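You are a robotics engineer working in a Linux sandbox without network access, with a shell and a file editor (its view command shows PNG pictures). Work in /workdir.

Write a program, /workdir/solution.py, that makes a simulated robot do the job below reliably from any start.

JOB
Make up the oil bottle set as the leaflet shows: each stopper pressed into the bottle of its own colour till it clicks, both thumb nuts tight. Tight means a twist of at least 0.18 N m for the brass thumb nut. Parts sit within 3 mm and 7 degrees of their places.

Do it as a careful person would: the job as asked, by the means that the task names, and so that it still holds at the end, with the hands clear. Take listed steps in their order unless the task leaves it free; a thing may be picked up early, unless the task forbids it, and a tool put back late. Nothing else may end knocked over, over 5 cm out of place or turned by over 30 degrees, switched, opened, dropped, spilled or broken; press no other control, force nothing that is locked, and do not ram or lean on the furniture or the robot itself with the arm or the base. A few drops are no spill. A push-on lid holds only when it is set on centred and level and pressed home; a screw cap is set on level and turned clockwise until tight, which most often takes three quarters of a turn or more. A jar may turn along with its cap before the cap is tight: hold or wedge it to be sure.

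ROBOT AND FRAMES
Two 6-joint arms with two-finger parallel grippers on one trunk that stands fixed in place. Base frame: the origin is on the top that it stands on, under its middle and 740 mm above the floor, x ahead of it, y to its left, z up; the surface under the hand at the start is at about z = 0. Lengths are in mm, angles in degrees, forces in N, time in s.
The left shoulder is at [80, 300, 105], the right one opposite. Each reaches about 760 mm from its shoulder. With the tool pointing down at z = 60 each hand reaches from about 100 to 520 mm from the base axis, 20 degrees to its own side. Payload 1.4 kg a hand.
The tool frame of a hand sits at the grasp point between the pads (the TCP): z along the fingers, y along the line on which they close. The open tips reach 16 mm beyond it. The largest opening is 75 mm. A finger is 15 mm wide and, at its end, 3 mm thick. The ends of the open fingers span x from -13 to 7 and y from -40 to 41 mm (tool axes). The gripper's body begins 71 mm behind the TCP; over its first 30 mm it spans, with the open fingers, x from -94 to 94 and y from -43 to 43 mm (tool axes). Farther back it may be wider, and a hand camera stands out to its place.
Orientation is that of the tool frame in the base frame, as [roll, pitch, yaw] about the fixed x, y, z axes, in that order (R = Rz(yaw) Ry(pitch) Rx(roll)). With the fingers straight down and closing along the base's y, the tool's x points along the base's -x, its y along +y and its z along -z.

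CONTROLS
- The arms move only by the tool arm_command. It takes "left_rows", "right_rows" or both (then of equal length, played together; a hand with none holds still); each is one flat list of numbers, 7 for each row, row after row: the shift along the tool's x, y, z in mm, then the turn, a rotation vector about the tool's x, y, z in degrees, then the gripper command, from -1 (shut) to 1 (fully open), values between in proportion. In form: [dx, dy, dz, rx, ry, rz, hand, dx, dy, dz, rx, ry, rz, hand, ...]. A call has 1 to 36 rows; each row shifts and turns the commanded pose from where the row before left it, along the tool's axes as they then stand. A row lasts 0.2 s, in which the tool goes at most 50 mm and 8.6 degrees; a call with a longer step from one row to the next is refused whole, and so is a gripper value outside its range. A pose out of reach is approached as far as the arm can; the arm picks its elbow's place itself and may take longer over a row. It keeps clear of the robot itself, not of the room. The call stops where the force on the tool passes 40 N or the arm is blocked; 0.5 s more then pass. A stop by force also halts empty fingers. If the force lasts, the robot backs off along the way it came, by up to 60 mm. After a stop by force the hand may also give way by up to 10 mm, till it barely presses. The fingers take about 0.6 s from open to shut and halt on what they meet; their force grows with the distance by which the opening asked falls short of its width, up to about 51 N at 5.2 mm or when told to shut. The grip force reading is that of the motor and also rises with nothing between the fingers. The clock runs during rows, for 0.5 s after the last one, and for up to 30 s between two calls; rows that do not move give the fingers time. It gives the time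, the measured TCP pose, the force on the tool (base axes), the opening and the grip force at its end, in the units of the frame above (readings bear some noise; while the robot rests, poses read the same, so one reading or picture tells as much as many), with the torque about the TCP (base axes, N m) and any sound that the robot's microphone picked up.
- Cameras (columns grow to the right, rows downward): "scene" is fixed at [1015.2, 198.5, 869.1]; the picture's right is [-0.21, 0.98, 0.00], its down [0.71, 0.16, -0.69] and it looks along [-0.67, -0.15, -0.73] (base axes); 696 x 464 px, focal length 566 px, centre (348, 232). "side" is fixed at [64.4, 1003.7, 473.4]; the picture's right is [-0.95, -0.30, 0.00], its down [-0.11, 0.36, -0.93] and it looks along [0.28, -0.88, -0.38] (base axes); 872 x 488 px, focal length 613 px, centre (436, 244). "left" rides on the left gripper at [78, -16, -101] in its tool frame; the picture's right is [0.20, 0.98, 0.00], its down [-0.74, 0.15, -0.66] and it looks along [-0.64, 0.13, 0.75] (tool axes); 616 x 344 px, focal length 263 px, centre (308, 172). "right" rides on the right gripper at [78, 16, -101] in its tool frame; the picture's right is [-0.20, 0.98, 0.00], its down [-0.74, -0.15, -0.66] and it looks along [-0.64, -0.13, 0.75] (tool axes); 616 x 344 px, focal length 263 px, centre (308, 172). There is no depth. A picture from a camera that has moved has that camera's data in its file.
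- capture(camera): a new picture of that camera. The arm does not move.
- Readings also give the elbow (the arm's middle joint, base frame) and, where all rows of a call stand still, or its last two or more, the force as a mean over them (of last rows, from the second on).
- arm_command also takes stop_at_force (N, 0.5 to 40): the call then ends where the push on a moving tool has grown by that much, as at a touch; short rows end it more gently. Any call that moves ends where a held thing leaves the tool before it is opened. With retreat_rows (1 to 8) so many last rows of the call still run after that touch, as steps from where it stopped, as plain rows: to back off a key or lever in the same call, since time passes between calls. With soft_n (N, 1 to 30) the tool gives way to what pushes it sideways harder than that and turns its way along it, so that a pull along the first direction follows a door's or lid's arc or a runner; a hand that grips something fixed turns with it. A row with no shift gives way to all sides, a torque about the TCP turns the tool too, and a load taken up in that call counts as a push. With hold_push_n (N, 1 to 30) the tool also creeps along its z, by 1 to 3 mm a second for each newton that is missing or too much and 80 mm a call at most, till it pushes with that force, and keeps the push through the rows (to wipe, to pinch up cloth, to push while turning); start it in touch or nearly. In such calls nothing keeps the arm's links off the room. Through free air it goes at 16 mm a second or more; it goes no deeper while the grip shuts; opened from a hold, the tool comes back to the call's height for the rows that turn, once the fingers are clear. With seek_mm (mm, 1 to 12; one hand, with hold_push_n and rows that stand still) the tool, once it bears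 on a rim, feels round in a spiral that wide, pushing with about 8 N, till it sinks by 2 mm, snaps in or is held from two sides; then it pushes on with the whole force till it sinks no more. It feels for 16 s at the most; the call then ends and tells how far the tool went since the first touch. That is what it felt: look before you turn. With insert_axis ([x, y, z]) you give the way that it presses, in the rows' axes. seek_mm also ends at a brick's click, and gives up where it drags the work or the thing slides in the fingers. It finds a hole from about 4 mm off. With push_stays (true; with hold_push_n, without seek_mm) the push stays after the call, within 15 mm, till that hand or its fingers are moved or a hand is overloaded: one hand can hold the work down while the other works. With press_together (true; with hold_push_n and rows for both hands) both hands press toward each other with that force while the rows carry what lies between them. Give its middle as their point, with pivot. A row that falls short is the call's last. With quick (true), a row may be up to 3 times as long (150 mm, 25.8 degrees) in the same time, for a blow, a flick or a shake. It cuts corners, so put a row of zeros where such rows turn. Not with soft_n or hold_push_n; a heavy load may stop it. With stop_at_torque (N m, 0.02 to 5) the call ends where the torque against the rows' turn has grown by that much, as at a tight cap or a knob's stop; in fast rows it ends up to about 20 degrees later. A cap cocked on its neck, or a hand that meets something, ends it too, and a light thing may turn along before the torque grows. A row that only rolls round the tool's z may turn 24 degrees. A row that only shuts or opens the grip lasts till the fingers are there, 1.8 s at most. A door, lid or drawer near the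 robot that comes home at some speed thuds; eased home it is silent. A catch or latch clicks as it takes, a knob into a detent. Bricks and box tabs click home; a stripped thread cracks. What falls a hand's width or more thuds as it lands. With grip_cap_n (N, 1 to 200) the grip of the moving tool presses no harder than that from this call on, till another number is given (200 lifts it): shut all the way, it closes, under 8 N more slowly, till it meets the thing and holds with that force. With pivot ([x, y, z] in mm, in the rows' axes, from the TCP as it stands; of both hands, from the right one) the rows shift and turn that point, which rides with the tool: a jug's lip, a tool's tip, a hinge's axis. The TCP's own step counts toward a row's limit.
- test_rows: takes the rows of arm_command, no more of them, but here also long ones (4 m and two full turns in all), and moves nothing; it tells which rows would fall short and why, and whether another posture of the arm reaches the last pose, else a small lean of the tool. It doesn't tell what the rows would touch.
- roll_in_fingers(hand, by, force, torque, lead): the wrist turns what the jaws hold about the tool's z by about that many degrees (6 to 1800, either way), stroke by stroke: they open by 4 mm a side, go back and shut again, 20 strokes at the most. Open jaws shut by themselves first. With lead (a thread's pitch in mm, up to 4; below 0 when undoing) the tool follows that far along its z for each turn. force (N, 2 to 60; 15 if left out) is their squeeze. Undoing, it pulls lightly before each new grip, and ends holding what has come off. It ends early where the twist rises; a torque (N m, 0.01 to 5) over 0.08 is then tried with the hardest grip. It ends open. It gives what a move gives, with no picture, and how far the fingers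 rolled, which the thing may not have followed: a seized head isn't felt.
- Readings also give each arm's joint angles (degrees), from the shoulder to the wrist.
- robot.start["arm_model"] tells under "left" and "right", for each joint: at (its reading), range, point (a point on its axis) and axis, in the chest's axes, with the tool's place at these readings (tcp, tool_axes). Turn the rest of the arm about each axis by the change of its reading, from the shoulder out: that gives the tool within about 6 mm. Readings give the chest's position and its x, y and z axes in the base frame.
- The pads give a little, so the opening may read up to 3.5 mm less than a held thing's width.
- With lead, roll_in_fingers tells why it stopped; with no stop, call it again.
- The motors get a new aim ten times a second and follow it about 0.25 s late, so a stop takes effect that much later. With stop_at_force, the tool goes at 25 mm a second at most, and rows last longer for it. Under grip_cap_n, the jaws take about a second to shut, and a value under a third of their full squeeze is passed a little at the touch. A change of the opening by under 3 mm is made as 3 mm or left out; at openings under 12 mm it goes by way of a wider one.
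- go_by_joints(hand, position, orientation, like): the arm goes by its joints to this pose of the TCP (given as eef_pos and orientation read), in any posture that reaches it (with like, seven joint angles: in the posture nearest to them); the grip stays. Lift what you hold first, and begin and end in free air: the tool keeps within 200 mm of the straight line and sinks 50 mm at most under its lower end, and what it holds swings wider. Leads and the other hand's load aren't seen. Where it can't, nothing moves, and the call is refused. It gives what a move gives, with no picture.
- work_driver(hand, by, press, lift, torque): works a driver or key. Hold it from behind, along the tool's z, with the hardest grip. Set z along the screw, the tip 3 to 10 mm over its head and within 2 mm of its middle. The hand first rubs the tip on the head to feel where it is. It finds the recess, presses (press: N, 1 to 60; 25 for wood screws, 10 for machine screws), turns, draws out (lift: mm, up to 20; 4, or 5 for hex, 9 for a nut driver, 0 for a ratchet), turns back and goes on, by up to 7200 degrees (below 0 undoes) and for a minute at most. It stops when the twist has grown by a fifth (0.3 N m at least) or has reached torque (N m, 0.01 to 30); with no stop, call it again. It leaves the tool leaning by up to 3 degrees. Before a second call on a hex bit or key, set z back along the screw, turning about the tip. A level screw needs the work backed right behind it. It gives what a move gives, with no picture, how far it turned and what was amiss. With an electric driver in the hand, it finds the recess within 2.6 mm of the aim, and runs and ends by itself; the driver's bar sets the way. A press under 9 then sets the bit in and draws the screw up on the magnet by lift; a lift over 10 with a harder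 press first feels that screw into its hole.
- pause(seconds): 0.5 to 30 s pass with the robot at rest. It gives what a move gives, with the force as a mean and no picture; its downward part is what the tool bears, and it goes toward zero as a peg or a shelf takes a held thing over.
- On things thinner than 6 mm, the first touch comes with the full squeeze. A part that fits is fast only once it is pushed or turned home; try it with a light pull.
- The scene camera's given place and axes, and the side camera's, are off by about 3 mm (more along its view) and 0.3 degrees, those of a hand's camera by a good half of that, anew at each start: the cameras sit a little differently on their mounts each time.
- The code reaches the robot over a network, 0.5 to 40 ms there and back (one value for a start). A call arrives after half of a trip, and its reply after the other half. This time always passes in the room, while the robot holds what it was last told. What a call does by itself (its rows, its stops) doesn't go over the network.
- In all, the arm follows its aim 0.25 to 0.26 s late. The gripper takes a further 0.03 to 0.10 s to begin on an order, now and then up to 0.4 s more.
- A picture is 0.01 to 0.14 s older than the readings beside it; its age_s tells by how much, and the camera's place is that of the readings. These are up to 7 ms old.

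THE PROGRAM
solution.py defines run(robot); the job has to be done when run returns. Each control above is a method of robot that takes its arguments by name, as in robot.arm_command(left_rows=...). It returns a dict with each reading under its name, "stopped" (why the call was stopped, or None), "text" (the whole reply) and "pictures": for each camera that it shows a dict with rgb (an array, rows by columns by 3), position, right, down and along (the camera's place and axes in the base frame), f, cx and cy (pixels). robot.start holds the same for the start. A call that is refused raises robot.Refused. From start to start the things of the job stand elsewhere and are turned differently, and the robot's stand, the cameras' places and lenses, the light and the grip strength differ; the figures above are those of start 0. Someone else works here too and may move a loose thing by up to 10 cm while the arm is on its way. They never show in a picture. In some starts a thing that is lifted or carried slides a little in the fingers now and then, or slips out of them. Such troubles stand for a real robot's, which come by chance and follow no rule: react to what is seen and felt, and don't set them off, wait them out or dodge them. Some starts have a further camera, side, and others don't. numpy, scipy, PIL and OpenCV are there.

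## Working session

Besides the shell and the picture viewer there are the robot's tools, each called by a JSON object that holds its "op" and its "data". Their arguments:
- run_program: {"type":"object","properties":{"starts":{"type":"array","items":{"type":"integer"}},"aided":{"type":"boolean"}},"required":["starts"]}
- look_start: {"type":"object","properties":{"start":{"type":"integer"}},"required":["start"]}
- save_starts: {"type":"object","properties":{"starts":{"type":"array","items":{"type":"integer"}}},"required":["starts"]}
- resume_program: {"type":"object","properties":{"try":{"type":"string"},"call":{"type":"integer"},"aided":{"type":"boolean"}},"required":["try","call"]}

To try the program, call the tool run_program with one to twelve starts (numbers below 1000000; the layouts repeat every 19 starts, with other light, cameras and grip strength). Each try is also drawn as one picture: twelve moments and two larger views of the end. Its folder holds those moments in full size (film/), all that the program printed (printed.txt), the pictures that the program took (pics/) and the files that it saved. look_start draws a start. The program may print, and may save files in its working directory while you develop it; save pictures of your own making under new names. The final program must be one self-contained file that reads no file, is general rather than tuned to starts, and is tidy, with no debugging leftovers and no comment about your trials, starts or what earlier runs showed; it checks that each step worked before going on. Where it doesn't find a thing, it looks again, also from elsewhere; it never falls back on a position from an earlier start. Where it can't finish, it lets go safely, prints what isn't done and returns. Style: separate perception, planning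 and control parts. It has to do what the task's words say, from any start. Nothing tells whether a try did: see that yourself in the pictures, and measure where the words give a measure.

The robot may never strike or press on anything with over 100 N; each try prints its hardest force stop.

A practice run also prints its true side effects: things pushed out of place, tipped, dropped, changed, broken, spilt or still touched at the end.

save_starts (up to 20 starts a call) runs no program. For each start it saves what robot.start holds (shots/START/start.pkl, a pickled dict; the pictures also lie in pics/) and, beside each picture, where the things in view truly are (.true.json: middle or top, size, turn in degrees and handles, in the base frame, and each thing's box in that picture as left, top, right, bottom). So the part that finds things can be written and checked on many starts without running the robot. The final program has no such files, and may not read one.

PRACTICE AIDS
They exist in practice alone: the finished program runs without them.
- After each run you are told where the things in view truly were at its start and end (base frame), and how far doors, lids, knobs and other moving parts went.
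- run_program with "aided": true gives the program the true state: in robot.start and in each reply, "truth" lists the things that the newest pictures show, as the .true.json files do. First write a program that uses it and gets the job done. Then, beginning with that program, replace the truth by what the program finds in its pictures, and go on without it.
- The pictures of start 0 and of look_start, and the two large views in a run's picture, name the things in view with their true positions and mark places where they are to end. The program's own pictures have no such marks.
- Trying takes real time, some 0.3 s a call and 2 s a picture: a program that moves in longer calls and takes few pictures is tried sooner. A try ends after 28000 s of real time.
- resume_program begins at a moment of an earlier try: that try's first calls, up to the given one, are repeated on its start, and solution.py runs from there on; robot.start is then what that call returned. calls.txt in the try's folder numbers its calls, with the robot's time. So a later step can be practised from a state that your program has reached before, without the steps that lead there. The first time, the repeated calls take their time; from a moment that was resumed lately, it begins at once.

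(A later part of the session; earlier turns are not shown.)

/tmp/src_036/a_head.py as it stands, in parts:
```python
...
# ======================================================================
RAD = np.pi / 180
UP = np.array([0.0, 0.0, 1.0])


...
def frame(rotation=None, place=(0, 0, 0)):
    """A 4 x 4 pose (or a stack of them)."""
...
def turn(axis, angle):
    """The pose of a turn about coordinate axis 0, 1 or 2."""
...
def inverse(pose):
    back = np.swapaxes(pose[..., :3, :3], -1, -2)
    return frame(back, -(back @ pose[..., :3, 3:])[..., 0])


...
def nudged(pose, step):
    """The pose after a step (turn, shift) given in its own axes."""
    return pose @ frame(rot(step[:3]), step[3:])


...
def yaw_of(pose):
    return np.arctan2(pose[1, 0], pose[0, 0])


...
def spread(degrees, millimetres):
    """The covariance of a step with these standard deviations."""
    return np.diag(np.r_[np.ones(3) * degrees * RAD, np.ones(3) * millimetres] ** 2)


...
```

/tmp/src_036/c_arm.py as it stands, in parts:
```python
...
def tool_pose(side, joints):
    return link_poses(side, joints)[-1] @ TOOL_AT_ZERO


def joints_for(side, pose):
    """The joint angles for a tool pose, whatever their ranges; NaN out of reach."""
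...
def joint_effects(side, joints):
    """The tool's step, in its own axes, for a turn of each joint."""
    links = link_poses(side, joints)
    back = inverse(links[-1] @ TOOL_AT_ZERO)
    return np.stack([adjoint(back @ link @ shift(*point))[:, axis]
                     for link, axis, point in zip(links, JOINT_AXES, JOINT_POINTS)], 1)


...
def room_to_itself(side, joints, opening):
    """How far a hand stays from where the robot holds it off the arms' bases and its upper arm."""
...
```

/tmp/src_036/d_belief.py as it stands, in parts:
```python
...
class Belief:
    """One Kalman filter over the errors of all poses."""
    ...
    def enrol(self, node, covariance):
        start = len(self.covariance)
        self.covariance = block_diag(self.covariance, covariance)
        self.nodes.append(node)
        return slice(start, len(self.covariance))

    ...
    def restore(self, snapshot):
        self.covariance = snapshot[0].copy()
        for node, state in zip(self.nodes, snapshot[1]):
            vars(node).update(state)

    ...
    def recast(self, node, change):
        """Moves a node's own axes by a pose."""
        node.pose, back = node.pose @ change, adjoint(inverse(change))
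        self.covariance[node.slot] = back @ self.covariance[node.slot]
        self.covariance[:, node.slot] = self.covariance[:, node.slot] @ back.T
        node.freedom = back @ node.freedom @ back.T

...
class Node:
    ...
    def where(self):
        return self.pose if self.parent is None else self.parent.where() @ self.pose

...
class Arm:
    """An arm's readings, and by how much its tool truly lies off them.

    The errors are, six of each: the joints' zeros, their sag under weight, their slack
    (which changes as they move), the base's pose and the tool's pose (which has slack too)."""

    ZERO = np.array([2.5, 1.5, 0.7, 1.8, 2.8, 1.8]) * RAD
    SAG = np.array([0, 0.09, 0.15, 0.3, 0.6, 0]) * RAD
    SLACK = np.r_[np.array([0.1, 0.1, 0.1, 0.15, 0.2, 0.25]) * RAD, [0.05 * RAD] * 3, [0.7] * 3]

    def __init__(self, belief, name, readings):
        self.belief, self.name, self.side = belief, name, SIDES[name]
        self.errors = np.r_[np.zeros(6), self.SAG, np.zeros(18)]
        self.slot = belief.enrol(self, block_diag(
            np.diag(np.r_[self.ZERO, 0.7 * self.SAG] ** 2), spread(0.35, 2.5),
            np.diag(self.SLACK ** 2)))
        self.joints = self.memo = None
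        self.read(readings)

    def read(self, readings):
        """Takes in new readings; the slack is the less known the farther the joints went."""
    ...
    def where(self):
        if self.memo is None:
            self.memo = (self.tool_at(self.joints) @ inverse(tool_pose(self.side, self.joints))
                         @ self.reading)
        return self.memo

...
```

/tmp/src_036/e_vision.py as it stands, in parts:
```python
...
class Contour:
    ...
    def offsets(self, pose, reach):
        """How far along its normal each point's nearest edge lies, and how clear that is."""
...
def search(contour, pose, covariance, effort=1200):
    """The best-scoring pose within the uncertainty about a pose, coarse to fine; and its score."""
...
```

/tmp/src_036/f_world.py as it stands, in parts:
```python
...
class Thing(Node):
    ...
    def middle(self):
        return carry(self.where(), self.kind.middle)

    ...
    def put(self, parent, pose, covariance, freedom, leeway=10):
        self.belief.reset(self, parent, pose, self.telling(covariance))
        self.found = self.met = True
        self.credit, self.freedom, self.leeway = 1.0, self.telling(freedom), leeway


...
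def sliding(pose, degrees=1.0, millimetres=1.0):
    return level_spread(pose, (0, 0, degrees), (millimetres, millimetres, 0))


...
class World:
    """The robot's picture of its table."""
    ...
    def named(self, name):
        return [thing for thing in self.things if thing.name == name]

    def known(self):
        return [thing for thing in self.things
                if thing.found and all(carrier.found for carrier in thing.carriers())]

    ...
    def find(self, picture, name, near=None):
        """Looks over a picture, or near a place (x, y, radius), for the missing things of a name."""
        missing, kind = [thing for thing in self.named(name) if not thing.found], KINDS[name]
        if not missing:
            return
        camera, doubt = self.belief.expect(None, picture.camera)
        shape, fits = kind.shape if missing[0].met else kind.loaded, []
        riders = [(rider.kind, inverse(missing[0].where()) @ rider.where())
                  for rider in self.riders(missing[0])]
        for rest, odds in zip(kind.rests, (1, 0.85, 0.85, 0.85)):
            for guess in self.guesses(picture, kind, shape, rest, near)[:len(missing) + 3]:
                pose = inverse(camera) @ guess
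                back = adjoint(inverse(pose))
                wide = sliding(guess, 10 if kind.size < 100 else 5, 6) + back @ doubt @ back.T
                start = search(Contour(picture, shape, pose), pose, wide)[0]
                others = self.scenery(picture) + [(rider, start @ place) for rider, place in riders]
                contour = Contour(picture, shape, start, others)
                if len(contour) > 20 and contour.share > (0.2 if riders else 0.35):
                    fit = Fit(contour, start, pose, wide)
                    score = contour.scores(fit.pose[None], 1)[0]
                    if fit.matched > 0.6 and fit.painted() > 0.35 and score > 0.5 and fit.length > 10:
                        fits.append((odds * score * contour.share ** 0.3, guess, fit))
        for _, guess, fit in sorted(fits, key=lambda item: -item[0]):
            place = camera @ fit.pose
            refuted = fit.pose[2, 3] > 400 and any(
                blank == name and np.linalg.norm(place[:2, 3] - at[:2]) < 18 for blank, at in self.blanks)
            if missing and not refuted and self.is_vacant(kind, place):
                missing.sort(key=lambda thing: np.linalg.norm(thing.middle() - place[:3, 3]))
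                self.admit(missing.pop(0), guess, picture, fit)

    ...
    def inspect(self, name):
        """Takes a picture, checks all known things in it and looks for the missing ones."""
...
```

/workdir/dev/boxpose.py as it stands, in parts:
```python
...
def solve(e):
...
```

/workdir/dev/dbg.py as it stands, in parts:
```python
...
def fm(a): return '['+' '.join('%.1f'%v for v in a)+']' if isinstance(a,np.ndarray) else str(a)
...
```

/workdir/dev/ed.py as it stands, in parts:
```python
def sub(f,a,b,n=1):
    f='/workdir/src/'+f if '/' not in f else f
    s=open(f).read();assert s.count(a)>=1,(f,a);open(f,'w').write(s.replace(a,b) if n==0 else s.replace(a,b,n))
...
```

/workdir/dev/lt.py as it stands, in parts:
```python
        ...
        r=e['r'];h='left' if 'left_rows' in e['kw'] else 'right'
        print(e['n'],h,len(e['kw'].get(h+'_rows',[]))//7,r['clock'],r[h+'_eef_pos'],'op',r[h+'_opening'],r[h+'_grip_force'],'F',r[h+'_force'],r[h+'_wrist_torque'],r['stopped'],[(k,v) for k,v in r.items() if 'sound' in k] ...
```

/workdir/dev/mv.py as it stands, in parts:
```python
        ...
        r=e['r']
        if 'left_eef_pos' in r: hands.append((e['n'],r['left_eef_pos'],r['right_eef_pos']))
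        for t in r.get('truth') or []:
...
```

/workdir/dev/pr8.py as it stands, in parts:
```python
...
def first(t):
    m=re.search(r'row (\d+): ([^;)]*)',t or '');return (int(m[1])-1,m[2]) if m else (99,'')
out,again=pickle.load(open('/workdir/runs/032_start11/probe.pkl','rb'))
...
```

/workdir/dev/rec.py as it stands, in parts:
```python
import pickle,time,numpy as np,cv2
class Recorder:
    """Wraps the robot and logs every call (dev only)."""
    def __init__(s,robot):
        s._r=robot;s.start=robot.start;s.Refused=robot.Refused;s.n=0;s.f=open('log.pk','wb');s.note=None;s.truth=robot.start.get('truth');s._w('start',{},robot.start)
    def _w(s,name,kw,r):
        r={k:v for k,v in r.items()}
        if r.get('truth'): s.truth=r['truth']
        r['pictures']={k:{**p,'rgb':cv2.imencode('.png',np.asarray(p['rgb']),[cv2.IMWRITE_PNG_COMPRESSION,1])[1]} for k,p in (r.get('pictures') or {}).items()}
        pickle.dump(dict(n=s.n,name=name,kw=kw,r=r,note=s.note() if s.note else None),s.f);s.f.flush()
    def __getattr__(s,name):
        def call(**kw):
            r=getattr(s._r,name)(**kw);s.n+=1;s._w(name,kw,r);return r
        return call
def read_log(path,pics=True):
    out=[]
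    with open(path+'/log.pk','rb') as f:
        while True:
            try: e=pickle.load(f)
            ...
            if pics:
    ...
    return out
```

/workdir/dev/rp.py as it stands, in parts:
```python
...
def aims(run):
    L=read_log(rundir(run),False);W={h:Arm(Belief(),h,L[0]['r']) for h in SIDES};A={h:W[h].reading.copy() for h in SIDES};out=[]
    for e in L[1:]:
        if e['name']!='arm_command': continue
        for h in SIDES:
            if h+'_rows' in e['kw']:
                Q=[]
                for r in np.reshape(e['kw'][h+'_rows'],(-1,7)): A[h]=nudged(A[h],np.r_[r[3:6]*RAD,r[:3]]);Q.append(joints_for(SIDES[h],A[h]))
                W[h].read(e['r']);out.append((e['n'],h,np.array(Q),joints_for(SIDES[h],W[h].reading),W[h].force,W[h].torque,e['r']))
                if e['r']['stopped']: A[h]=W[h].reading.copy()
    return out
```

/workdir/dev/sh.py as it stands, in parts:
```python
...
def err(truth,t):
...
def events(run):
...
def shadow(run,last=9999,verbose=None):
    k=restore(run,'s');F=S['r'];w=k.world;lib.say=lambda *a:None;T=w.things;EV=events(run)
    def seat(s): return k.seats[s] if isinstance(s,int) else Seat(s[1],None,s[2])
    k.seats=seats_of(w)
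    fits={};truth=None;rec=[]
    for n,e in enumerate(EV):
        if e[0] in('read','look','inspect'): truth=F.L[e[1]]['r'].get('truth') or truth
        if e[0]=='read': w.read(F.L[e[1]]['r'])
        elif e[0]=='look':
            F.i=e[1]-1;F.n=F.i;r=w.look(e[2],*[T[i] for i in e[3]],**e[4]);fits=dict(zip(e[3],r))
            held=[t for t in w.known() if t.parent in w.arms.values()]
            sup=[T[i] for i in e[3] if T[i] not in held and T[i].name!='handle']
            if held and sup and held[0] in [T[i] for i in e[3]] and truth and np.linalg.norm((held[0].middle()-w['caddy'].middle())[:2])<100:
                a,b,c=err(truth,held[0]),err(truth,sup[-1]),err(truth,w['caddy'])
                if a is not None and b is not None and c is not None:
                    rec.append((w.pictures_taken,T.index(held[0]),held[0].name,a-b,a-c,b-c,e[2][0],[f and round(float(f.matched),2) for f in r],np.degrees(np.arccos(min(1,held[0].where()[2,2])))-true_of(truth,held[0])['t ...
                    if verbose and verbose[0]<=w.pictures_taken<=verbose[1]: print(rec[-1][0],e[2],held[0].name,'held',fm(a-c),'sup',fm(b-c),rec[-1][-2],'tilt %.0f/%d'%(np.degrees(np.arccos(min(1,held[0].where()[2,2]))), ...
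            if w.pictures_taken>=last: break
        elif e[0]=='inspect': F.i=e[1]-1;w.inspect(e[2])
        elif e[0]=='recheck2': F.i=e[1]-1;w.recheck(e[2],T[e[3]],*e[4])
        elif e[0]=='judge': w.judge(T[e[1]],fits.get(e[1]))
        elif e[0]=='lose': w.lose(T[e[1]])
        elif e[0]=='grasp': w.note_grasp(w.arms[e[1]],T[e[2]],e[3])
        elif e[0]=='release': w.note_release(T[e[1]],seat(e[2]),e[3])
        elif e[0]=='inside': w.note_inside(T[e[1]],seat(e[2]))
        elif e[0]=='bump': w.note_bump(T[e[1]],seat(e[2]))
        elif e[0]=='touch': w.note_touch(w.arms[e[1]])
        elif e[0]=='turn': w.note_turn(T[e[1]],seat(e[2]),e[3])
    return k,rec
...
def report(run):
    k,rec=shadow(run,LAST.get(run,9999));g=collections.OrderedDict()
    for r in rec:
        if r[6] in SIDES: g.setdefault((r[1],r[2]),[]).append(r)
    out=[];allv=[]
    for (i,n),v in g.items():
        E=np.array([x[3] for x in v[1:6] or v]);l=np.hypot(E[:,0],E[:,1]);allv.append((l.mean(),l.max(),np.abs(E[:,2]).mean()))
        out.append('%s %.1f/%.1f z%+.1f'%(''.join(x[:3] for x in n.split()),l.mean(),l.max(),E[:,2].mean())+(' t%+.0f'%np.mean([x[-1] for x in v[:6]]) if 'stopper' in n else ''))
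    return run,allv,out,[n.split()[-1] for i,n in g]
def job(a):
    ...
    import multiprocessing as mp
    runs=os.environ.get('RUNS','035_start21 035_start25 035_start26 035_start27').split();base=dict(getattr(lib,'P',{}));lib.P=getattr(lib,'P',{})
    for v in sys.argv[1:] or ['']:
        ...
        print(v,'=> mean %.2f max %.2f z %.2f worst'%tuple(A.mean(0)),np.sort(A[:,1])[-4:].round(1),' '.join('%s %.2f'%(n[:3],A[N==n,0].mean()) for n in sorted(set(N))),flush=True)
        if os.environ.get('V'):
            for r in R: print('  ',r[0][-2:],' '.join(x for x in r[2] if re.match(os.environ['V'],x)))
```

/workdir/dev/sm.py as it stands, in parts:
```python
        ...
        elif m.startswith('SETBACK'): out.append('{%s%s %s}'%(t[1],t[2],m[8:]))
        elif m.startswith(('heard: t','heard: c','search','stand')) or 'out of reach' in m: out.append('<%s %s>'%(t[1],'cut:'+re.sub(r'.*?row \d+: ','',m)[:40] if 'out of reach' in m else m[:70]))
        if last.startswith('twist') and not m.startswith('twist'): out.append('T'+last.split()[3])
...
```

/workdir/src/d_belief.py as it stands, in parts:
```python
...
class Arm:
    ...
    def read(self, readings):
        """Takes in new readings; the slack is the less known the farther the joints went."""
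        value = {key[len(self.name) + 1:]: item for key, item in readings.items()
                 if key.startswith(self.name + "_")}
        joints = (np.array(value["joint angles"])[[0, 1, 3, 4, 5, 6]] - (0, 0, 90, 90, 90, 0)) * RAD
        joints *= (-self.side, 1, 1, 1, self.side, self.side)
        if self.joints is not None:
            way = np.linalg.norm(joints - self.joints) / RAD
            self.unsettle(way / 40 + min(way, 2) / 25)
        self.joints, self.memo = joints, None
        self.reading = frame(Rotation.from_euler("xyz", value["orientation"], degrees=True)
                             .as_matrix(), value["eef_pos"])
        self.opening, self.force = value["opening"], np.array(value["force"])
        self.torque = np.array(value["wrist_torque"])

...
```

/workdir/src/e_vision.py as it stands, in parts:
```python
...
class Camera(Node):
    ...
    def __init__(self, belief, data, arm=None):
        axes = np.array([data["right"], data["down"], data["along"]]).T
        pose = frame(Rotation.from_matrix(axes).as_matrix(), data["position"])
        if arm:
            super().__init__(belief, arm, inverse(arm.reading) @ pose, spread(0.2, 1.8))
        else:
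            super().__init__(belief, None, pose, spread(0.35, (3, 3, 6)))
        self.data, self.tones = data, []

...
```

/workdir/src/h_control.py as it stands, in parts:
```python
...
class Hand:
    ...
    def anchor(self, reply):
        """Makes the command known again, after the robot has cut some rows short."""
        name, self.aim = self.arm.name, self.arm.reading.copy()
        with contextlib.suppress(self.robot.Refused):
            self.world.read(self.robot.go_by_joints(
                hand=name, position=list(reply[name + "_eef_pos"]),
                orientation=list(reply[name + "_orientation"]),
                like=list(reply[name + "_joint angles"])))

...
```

```bash
cd /workdir && cat dev/ed.py && python - <<'E'
import sys;sys.path.insert(0,'dev')
from ed import *
sub('src/d_belief.py','''    The errors are, six of each: the joints' zeros, their sag under weight, their slack
    (which changes as they move), the base's pose and the tool's pose (which has slack too)."""

    ZERO = np.array([2.5, 1.5, 0.7, 1.8, 2.8, 1.8]) * RAD
    SAG = np.array([0, 0.09, 0.15, 0.3, 0.6, 0]) * RAD
''','''    The errors are, six of each: the joints' zeros, their sag under weight, the base's pose, the
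    joints' slack (which changes as they move) and the tool's slack.  The readings are about right
    for the tool's place in the middle of its reach, so the base's shift offsets the zeros there."""

    ZERO = np.array([1.5, 1.0, 0.7, 3.0, 2.5, 2.5]) * RAD
    SAG = np.array([0, 0.06, 0.11, 0.26, 0.7, 0]) * RAD
    BASE = np.array([0, -0.8 * RAD, 0, 0, 0, 2.5])
''')
sub('src/d_belief.py','''        self.errors = np.r_[np.zeros(6), self.SAG, np.zeros(18)]
        self.slot = belief.enrol(self, block_diag(
            np.diag(np.r_[self.ZERO, 0.7 * self.SAG] ** 2), spread(0.35, 2.5),
            np.diag(self.SLACK ** 2)))
''','''        self.errors, offsets = np.r_[np.zeros(6), self.SAG, self.BASE, np.zeros(12)], np.eye(30)
        offsets[15:18, :6] = -P.get('k',0.85) * TOOL_AT_ZERO[:3, :3] @ joint_effects(self.side, np.zeros(6))[3:]
        self.prior = offsets @ block_diag(np.diag(np.r_[self.ZERO, 0.6 * self.SAG] ** 2),
                                          spread(0.35, P.get('b',3.0)), np.diag(self.SLACK ** 2)) @ offsets.T
        self.slot = belief.enrol(self, self.prior)
''')
sub('src/a_head.py','RAD = np.pi / 180\n','P = {}\nRAD = np.pi / 180\n')
sub('dev/sh.py','''    k=restore(run,'s');F=S['r'];w=k.world;lib.say=lambda *a:None;T=w.things;EV=events(run)
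''','''    k=restore(run,'s');F=S['r'];lib.say=lambda *a:None;EV=events(run)
    old=k.world;n=F.n;w=k.world=World(F);S['w']=w
    for i in range(1,n+1):
        if F.L[i]['name']=='capture': F.i=i-1;w.inspect(F.L[i]['kw']['camera'])
        else: w.read(F.L[i]['r'])
    T=[]
    for o in old.things:
        t=min([t for t in w.named(o.name) if t not in T],key=lambda t:np.linalg.norm(t.middle()-o.middle()));T.append(t)
        if o.found and not t.found: t.put(T[old.things.index(o.parent)] if o.parent else None,o.pose,sliding(o.pose,5,5),o.freedom)
        if t.found and t.kind.turns in (2,4):
            a=yaw_of(inverse(t.where())@o.where());u=2*np.pi/t.kind.turns;w.belief.recast(t,turn(2,round(a/u)*u))
    w.things=T;S['survey']=[np.hypot(*e[:2]) for t in w.known() if (e:=err(F.L[0]['r']['truth'],t)) is not None]
''')
sub('dev/sh.py','''    return run,allv,out,[n.split()[-1] for i,n in g]''','''    return run,allv,out,[n.split()[-1] for i,n in g],[np.r_[a.side,a.errors[:12]/RAD,a.errors[12:18]*DEG] for a in k.world.arms.values()],S['survey']''')
sub('dev/sh.py','''        if os.environ.get('V'):''','''        print('   survey',[round(float(max(r[5])),1) for r in R],'mean %.2f'%np.mean([np.mean(r[5]) for r in R]))
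        if os.environ.get('REG'):
            E=np.vstack([r[4] for r in R]);np.set_printoptions(precision=2,suppress=True,linewidth=150);print('mean',E.mean(0)[1:]);print('sd',E.std(0)[1:]);X=np.c_[E[:,1:7],np.ones(len(E))]
            for i,n in zip(range(13,19),'rx ry rz x y z'.split()):
                c=np.linalg.solve(X.T@X+0.1*np.eye(7),X.T@E[:,i]);print(n,c,'res',(E[:,i]-X@c).std().round(2))
        if os.environ.get('V'):''')
sub('dev/sh.py',"'035_start21 035_start25 035_start26 035_start27'","'035_start21 035_start25 035_start26 035_start27 036_start28 036_start29 036_start30 036_start31'")
sub('src/f_world.py','''        for rest, odds in zip(kind.rests, (1, 0.85, 0.85, 0.85)):''','''        for rest, odds in zip(kind.rests[:1], (1, 0.85, 0.85, 0.85)):''')
E
cd dev; time REG=1 python sh.py ""
```

```text
def sub(f,a,b,n=1):
    f='/workdir/src/'+f if '/' not in f else f
    s=open(f).read();assert s.count(a)>=1,(f,a);open(f,'w').write(s.replace(a,b) if n==0 else s.replace(a,b,n))
def between(f,a,b,new):
    """replace from a (inclusive) up to b (exclusive; None = end)"""
    f='/workdir/src/'+f if '/' not in f else f
    s=open(f).read();i=s.index(a);j=len(s) if b is None else s.index(b,i+len(a));open(f,'w').write(s[:i]+new+s[j:])
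 => mean 0.77 max 1.06 z 0.53 worst [2.  2.2 2.6 2.7] bot 0.93 col 0.61 div 0.62 han 0.67 nut 0.86 sto 0.86
   survey [2.1, 2.3, 6.6, 4.4, 5.3, 5.4, 4.0, 4.5] mean 2.62
mean [-0.19  0.22 -0.24  0.4   0.49  0.07  0.    0.06  0.09  0.27  0.74  0.    0.04 -0.95 -0.07  2.05 -2.02  3.07]
sd [0.43 0.4  0.3  2.27 1.49 2.22 0.   0.01 0.02 0.1  0.12 0.   0.17 0.31 0.17 9.33 2.41 2.53]
rx [-0.06 -0.02 -0.25  0.02 -0.08 -0.03  0.01] res 0.06
ry [ 0.07 -0.67 -0.21 -0.01  0.02  0.01 -0.84] res 0.05
rz [-0.46  0.01 -0.1  -0.01 -0.15  0.   -0.1 ] res 0.09
x [ 1.46  0.71  3.51  3.88  0.18 -0.08  1.38] res 0.48
y [-1.1  -0.66  0.35 -0.06 -1.6   0.45 -1.23] res 1.18
z [-0.23  4.92  3.26 -0.87  0.15 -0.05  3.  ] res 0.79
real	3m56.747s
user	7m37.358s
sys	0m1.995s
```

```bash
cd /workdir/dev; cat > cuts.py <<'E'
from rp import *
rows=[];oks=[]
for d in sorted(glob.glob('/workdir/runs/03[4-9]*')+glob.glob('/workdir/runs/04*')):
    run=os.path.basename(d);L=read_log(d,False);A={}
    for h in SIDES: A[h]=Arm(Belief(),h,L[0]['r']).reading.copy()
    for e in L[1:]:
        for h in SIDES:
            if e['name']=='go_by_joints' and e['kw']['hand']==h: A[h]=frame(Rotation.from_euler('xyz',e['kw']['orientation'],degrees=True).as_matrix(),e['kw']['position'])
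            if e['name']=='arm_command' and h+'_rows' in e['kw']:
                Q=[];R=np.reshape(e['kw'][h+'_rows'],(-1,7))
                for r in R: A[h]=nudged(A[h],np.r_[r[3:6]*RAD,r[:3]]);Q.append(joints_for(SIDES[h],A[h]))
                Q=np.array(Q);op=round(e['r'][h+'_opening']);t=e['r']['text']
                if 'out of reach' in t:
                    l=[x for x in t.split('\n') if 'out of reach' in x][0];k=int(re.search(r'row (\d+):',l)[1])-1
                    print(run[1:3]+run[-2:],e['n'],h[0],fm(Q[k]/RAD),fm(tool_pose(SIDES[h],Q[k])[:3,3]),op,'room %.0f'%room_to_itself(SIDES[h],Q[k],op),re.sub(r'.*row \d+: ','',l)[15:70])
                    rows.append((SIDES[h],Q[k],op,l));A[h]=frame(Rotation.from_euler('xyz',e['r'][h+'_orientation'],degrees=True).as_matrix(),e['r'][h+'_eef_pos'])
                else:
                    m=room_to_itself(SIDES[h],Q,op);k=np.nanargmin(m)
                    if m[k]<25: oks.append((SIDES[h],Q[k],op,m[k]))
                if e['r']['stopped']: A[h]=frame(Rotation.from_euler('xyz',e['r'][h+'_orientation'],degrees=True).as_matrix(),e['r'][h+'_eef_pos'])
print(len(oks),np.sort([o[3] for o in oks])[:30].round(0));pickle.dump((rows,oks),open('/tmp/cuts.pk','wb'))
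E
python cuts.py
```

```text
3420 573 l [-87.1 -32.3 67.6 -77.8 37.6 14.2] [164.3 79.5 50.4] 26 room 6 eet the robot's body; short by 10.0 mm and 3.0 degrees)
3420 575 l [-87.3 -32.2 68.5 -75.8 37.0 14.3] [161.5 89.4 40.0] 26 room -5 eet the robot's body; short by 23.0 mm and 5.0 degrees)
3420 577 l [-87.1 -32.1 68.0 -76.5 37.4 14.1] [163.4 85.7 44.4] 26 room -1 eet the robot's body; short by 19.0 mm and 4.0 degrees)
3420 579 l [-87.2 -32.8 67.7 -77.0 37.4 14.3] [163.3 81.8 49.6] 26 room 3 eet the robot's body; short by 11.0 mm and 3.0 degrees)
3423 309 r [78.1 -6.7 44.9 -25.4 6.0 -30.1] [48.0 -165.6 40.0] 52 room -2 eet the robot's body; short by 4.0 mm and 1.0 degrees)
3423 312 r [79.0 -6.7 44.9 -25.3 7.2 -31.1] [42.1 -164.6 41.0] 52 room -1 eet the robot's body; short by 8.0 mm and 1.0 degrees)
3423 315 r [79.0 -6.7 44.9 -25.3 7.2 -31.1] [42.1 -164.6 41.0] 52 room -1 eet the robot's body; short by 8.0 mm and 1.0 degrees)
3628 924 l [-82.8 13.1 35.2 -26.8 -5.2 5.4] [60.9 139.9 12.4] 39 room 34 eet the robot's body; short by 3.0 mm and 1.0 degrees)
3630 481 r [83.0 35.2 -7.5 -37.8 -38.8 -96.8] [186.0 150.6 33.4] 40 room -6 eet the robot's body; short by 4.0 mm and 1.0 degrees)
3630 484 r [83.3 36.6 -7.0 -38.8 -38.7 -97.6] [183.8 151.6 20.9] 40 room -11 eet the robot's body; short by 13.0 mm and 0.0 degrees)
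3631 544 l [-19.3 -2.4 50.9 -14.1 0.5 -57.4] [130.1 316.2 40.5] 33 room -7 eet the robot's body; short by 4.0 mm and 0.0 degrees)
133 [-9. -9. -8. -5. -4. -3. -3. -2. -1. -0. -0.  1.  1.  1.  1.  1.  1.  1.  2.  2.  2.  2.  3.  3.  3.  4.  4.  4.  5.  5.]
```

```bash
cd /workdir; ls; wc -l src/*.py; cat solution.py | head; ls dev runs | head -150
```

```text
dev
pics
runs
shots
solution.py
src
start0
v
   111 src/a_head.py
   326 src/b_shapes.py
   150 src/c_arm.py
   192 src/d_belief.py
   331 src/e_vision.py
   460 src/f_world.py
   163 src/g_plan.py
   434 src/g_quest.py
   116 src/h_control.py
   364 src/j_job.py
   254 src/k_flow.py
  2901 total
import sys; sys.path.insert(0,'/workdir/dev')
from pj import run
dev:
__pycache__
an1.py
base0.py
boxpose.py
bp2.pkl
bp4.pkl
bp5.pkl
build.py
by1.py
cams.pkl
cfg.py
col.pkl
col1.py
crop.py
cuts.py
dbg.py
det1.py
dump.py
dv.py
e1.py
e2.py
e3.py
e4.py
ed.py
err1.py
err2.py
ev_old.py
exp.py
fit1.py
fit2.py
fs1.py
fs2.py
fs3.py
fz1.py
fz2.py
g1.py
g2.py
g3.py
h1.py
kin0.py
lay.pkl
lay.py
lb1.py
lg1.py
lg2.py
lib.py
lt.py
m.py
mont.py
mv.py
notes.pkl
ortho.py
ov.py
par.json
pd1.py
pj.py
plot.py
pr1.py
pr2.py
pr3.py
pr4.py
pr5.py
pr6.py
pr7.py
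pr8.py
px.py
px2.py
px3.py
q1.py
q2.py
q3.py
q4.py
r69.py
rec.py
rp.py
sc.pkl
sc1.py
sc2.py
sc3.py
sh.py
shapes1.py
shapes2.py
sim.py
sm.py
sv.py
sw1.py
t1.py
t2.py
t3.py
t4.py
t5.py
t6.py
t7.py
t8.py
th.py
tmp_paint.py
tr.py
w1.py
z2.py
z3.py
z4.py
zo.py

runs:
002_start0
003_start0
004_start0
005_start2
005_start4
005_start5
006_start4
007_start4
008_start4
008_start7
009_start0
009_start1
009_start13
009_start15
009_start3
009_start6
009_start7
009_start8
010_start1
011_start4
012_start11
013_start11
014_start11
015_start11
016_start11
017_start11
018_start11
019_start11
020_start11
021_start11
022_start11
023_start11
024_start11
025_start11
026_start11
027_start11
028_start11
029_start11
030_start11
031_start11
032_start11
033_start22
033_start24
034_start19
034_start20
```

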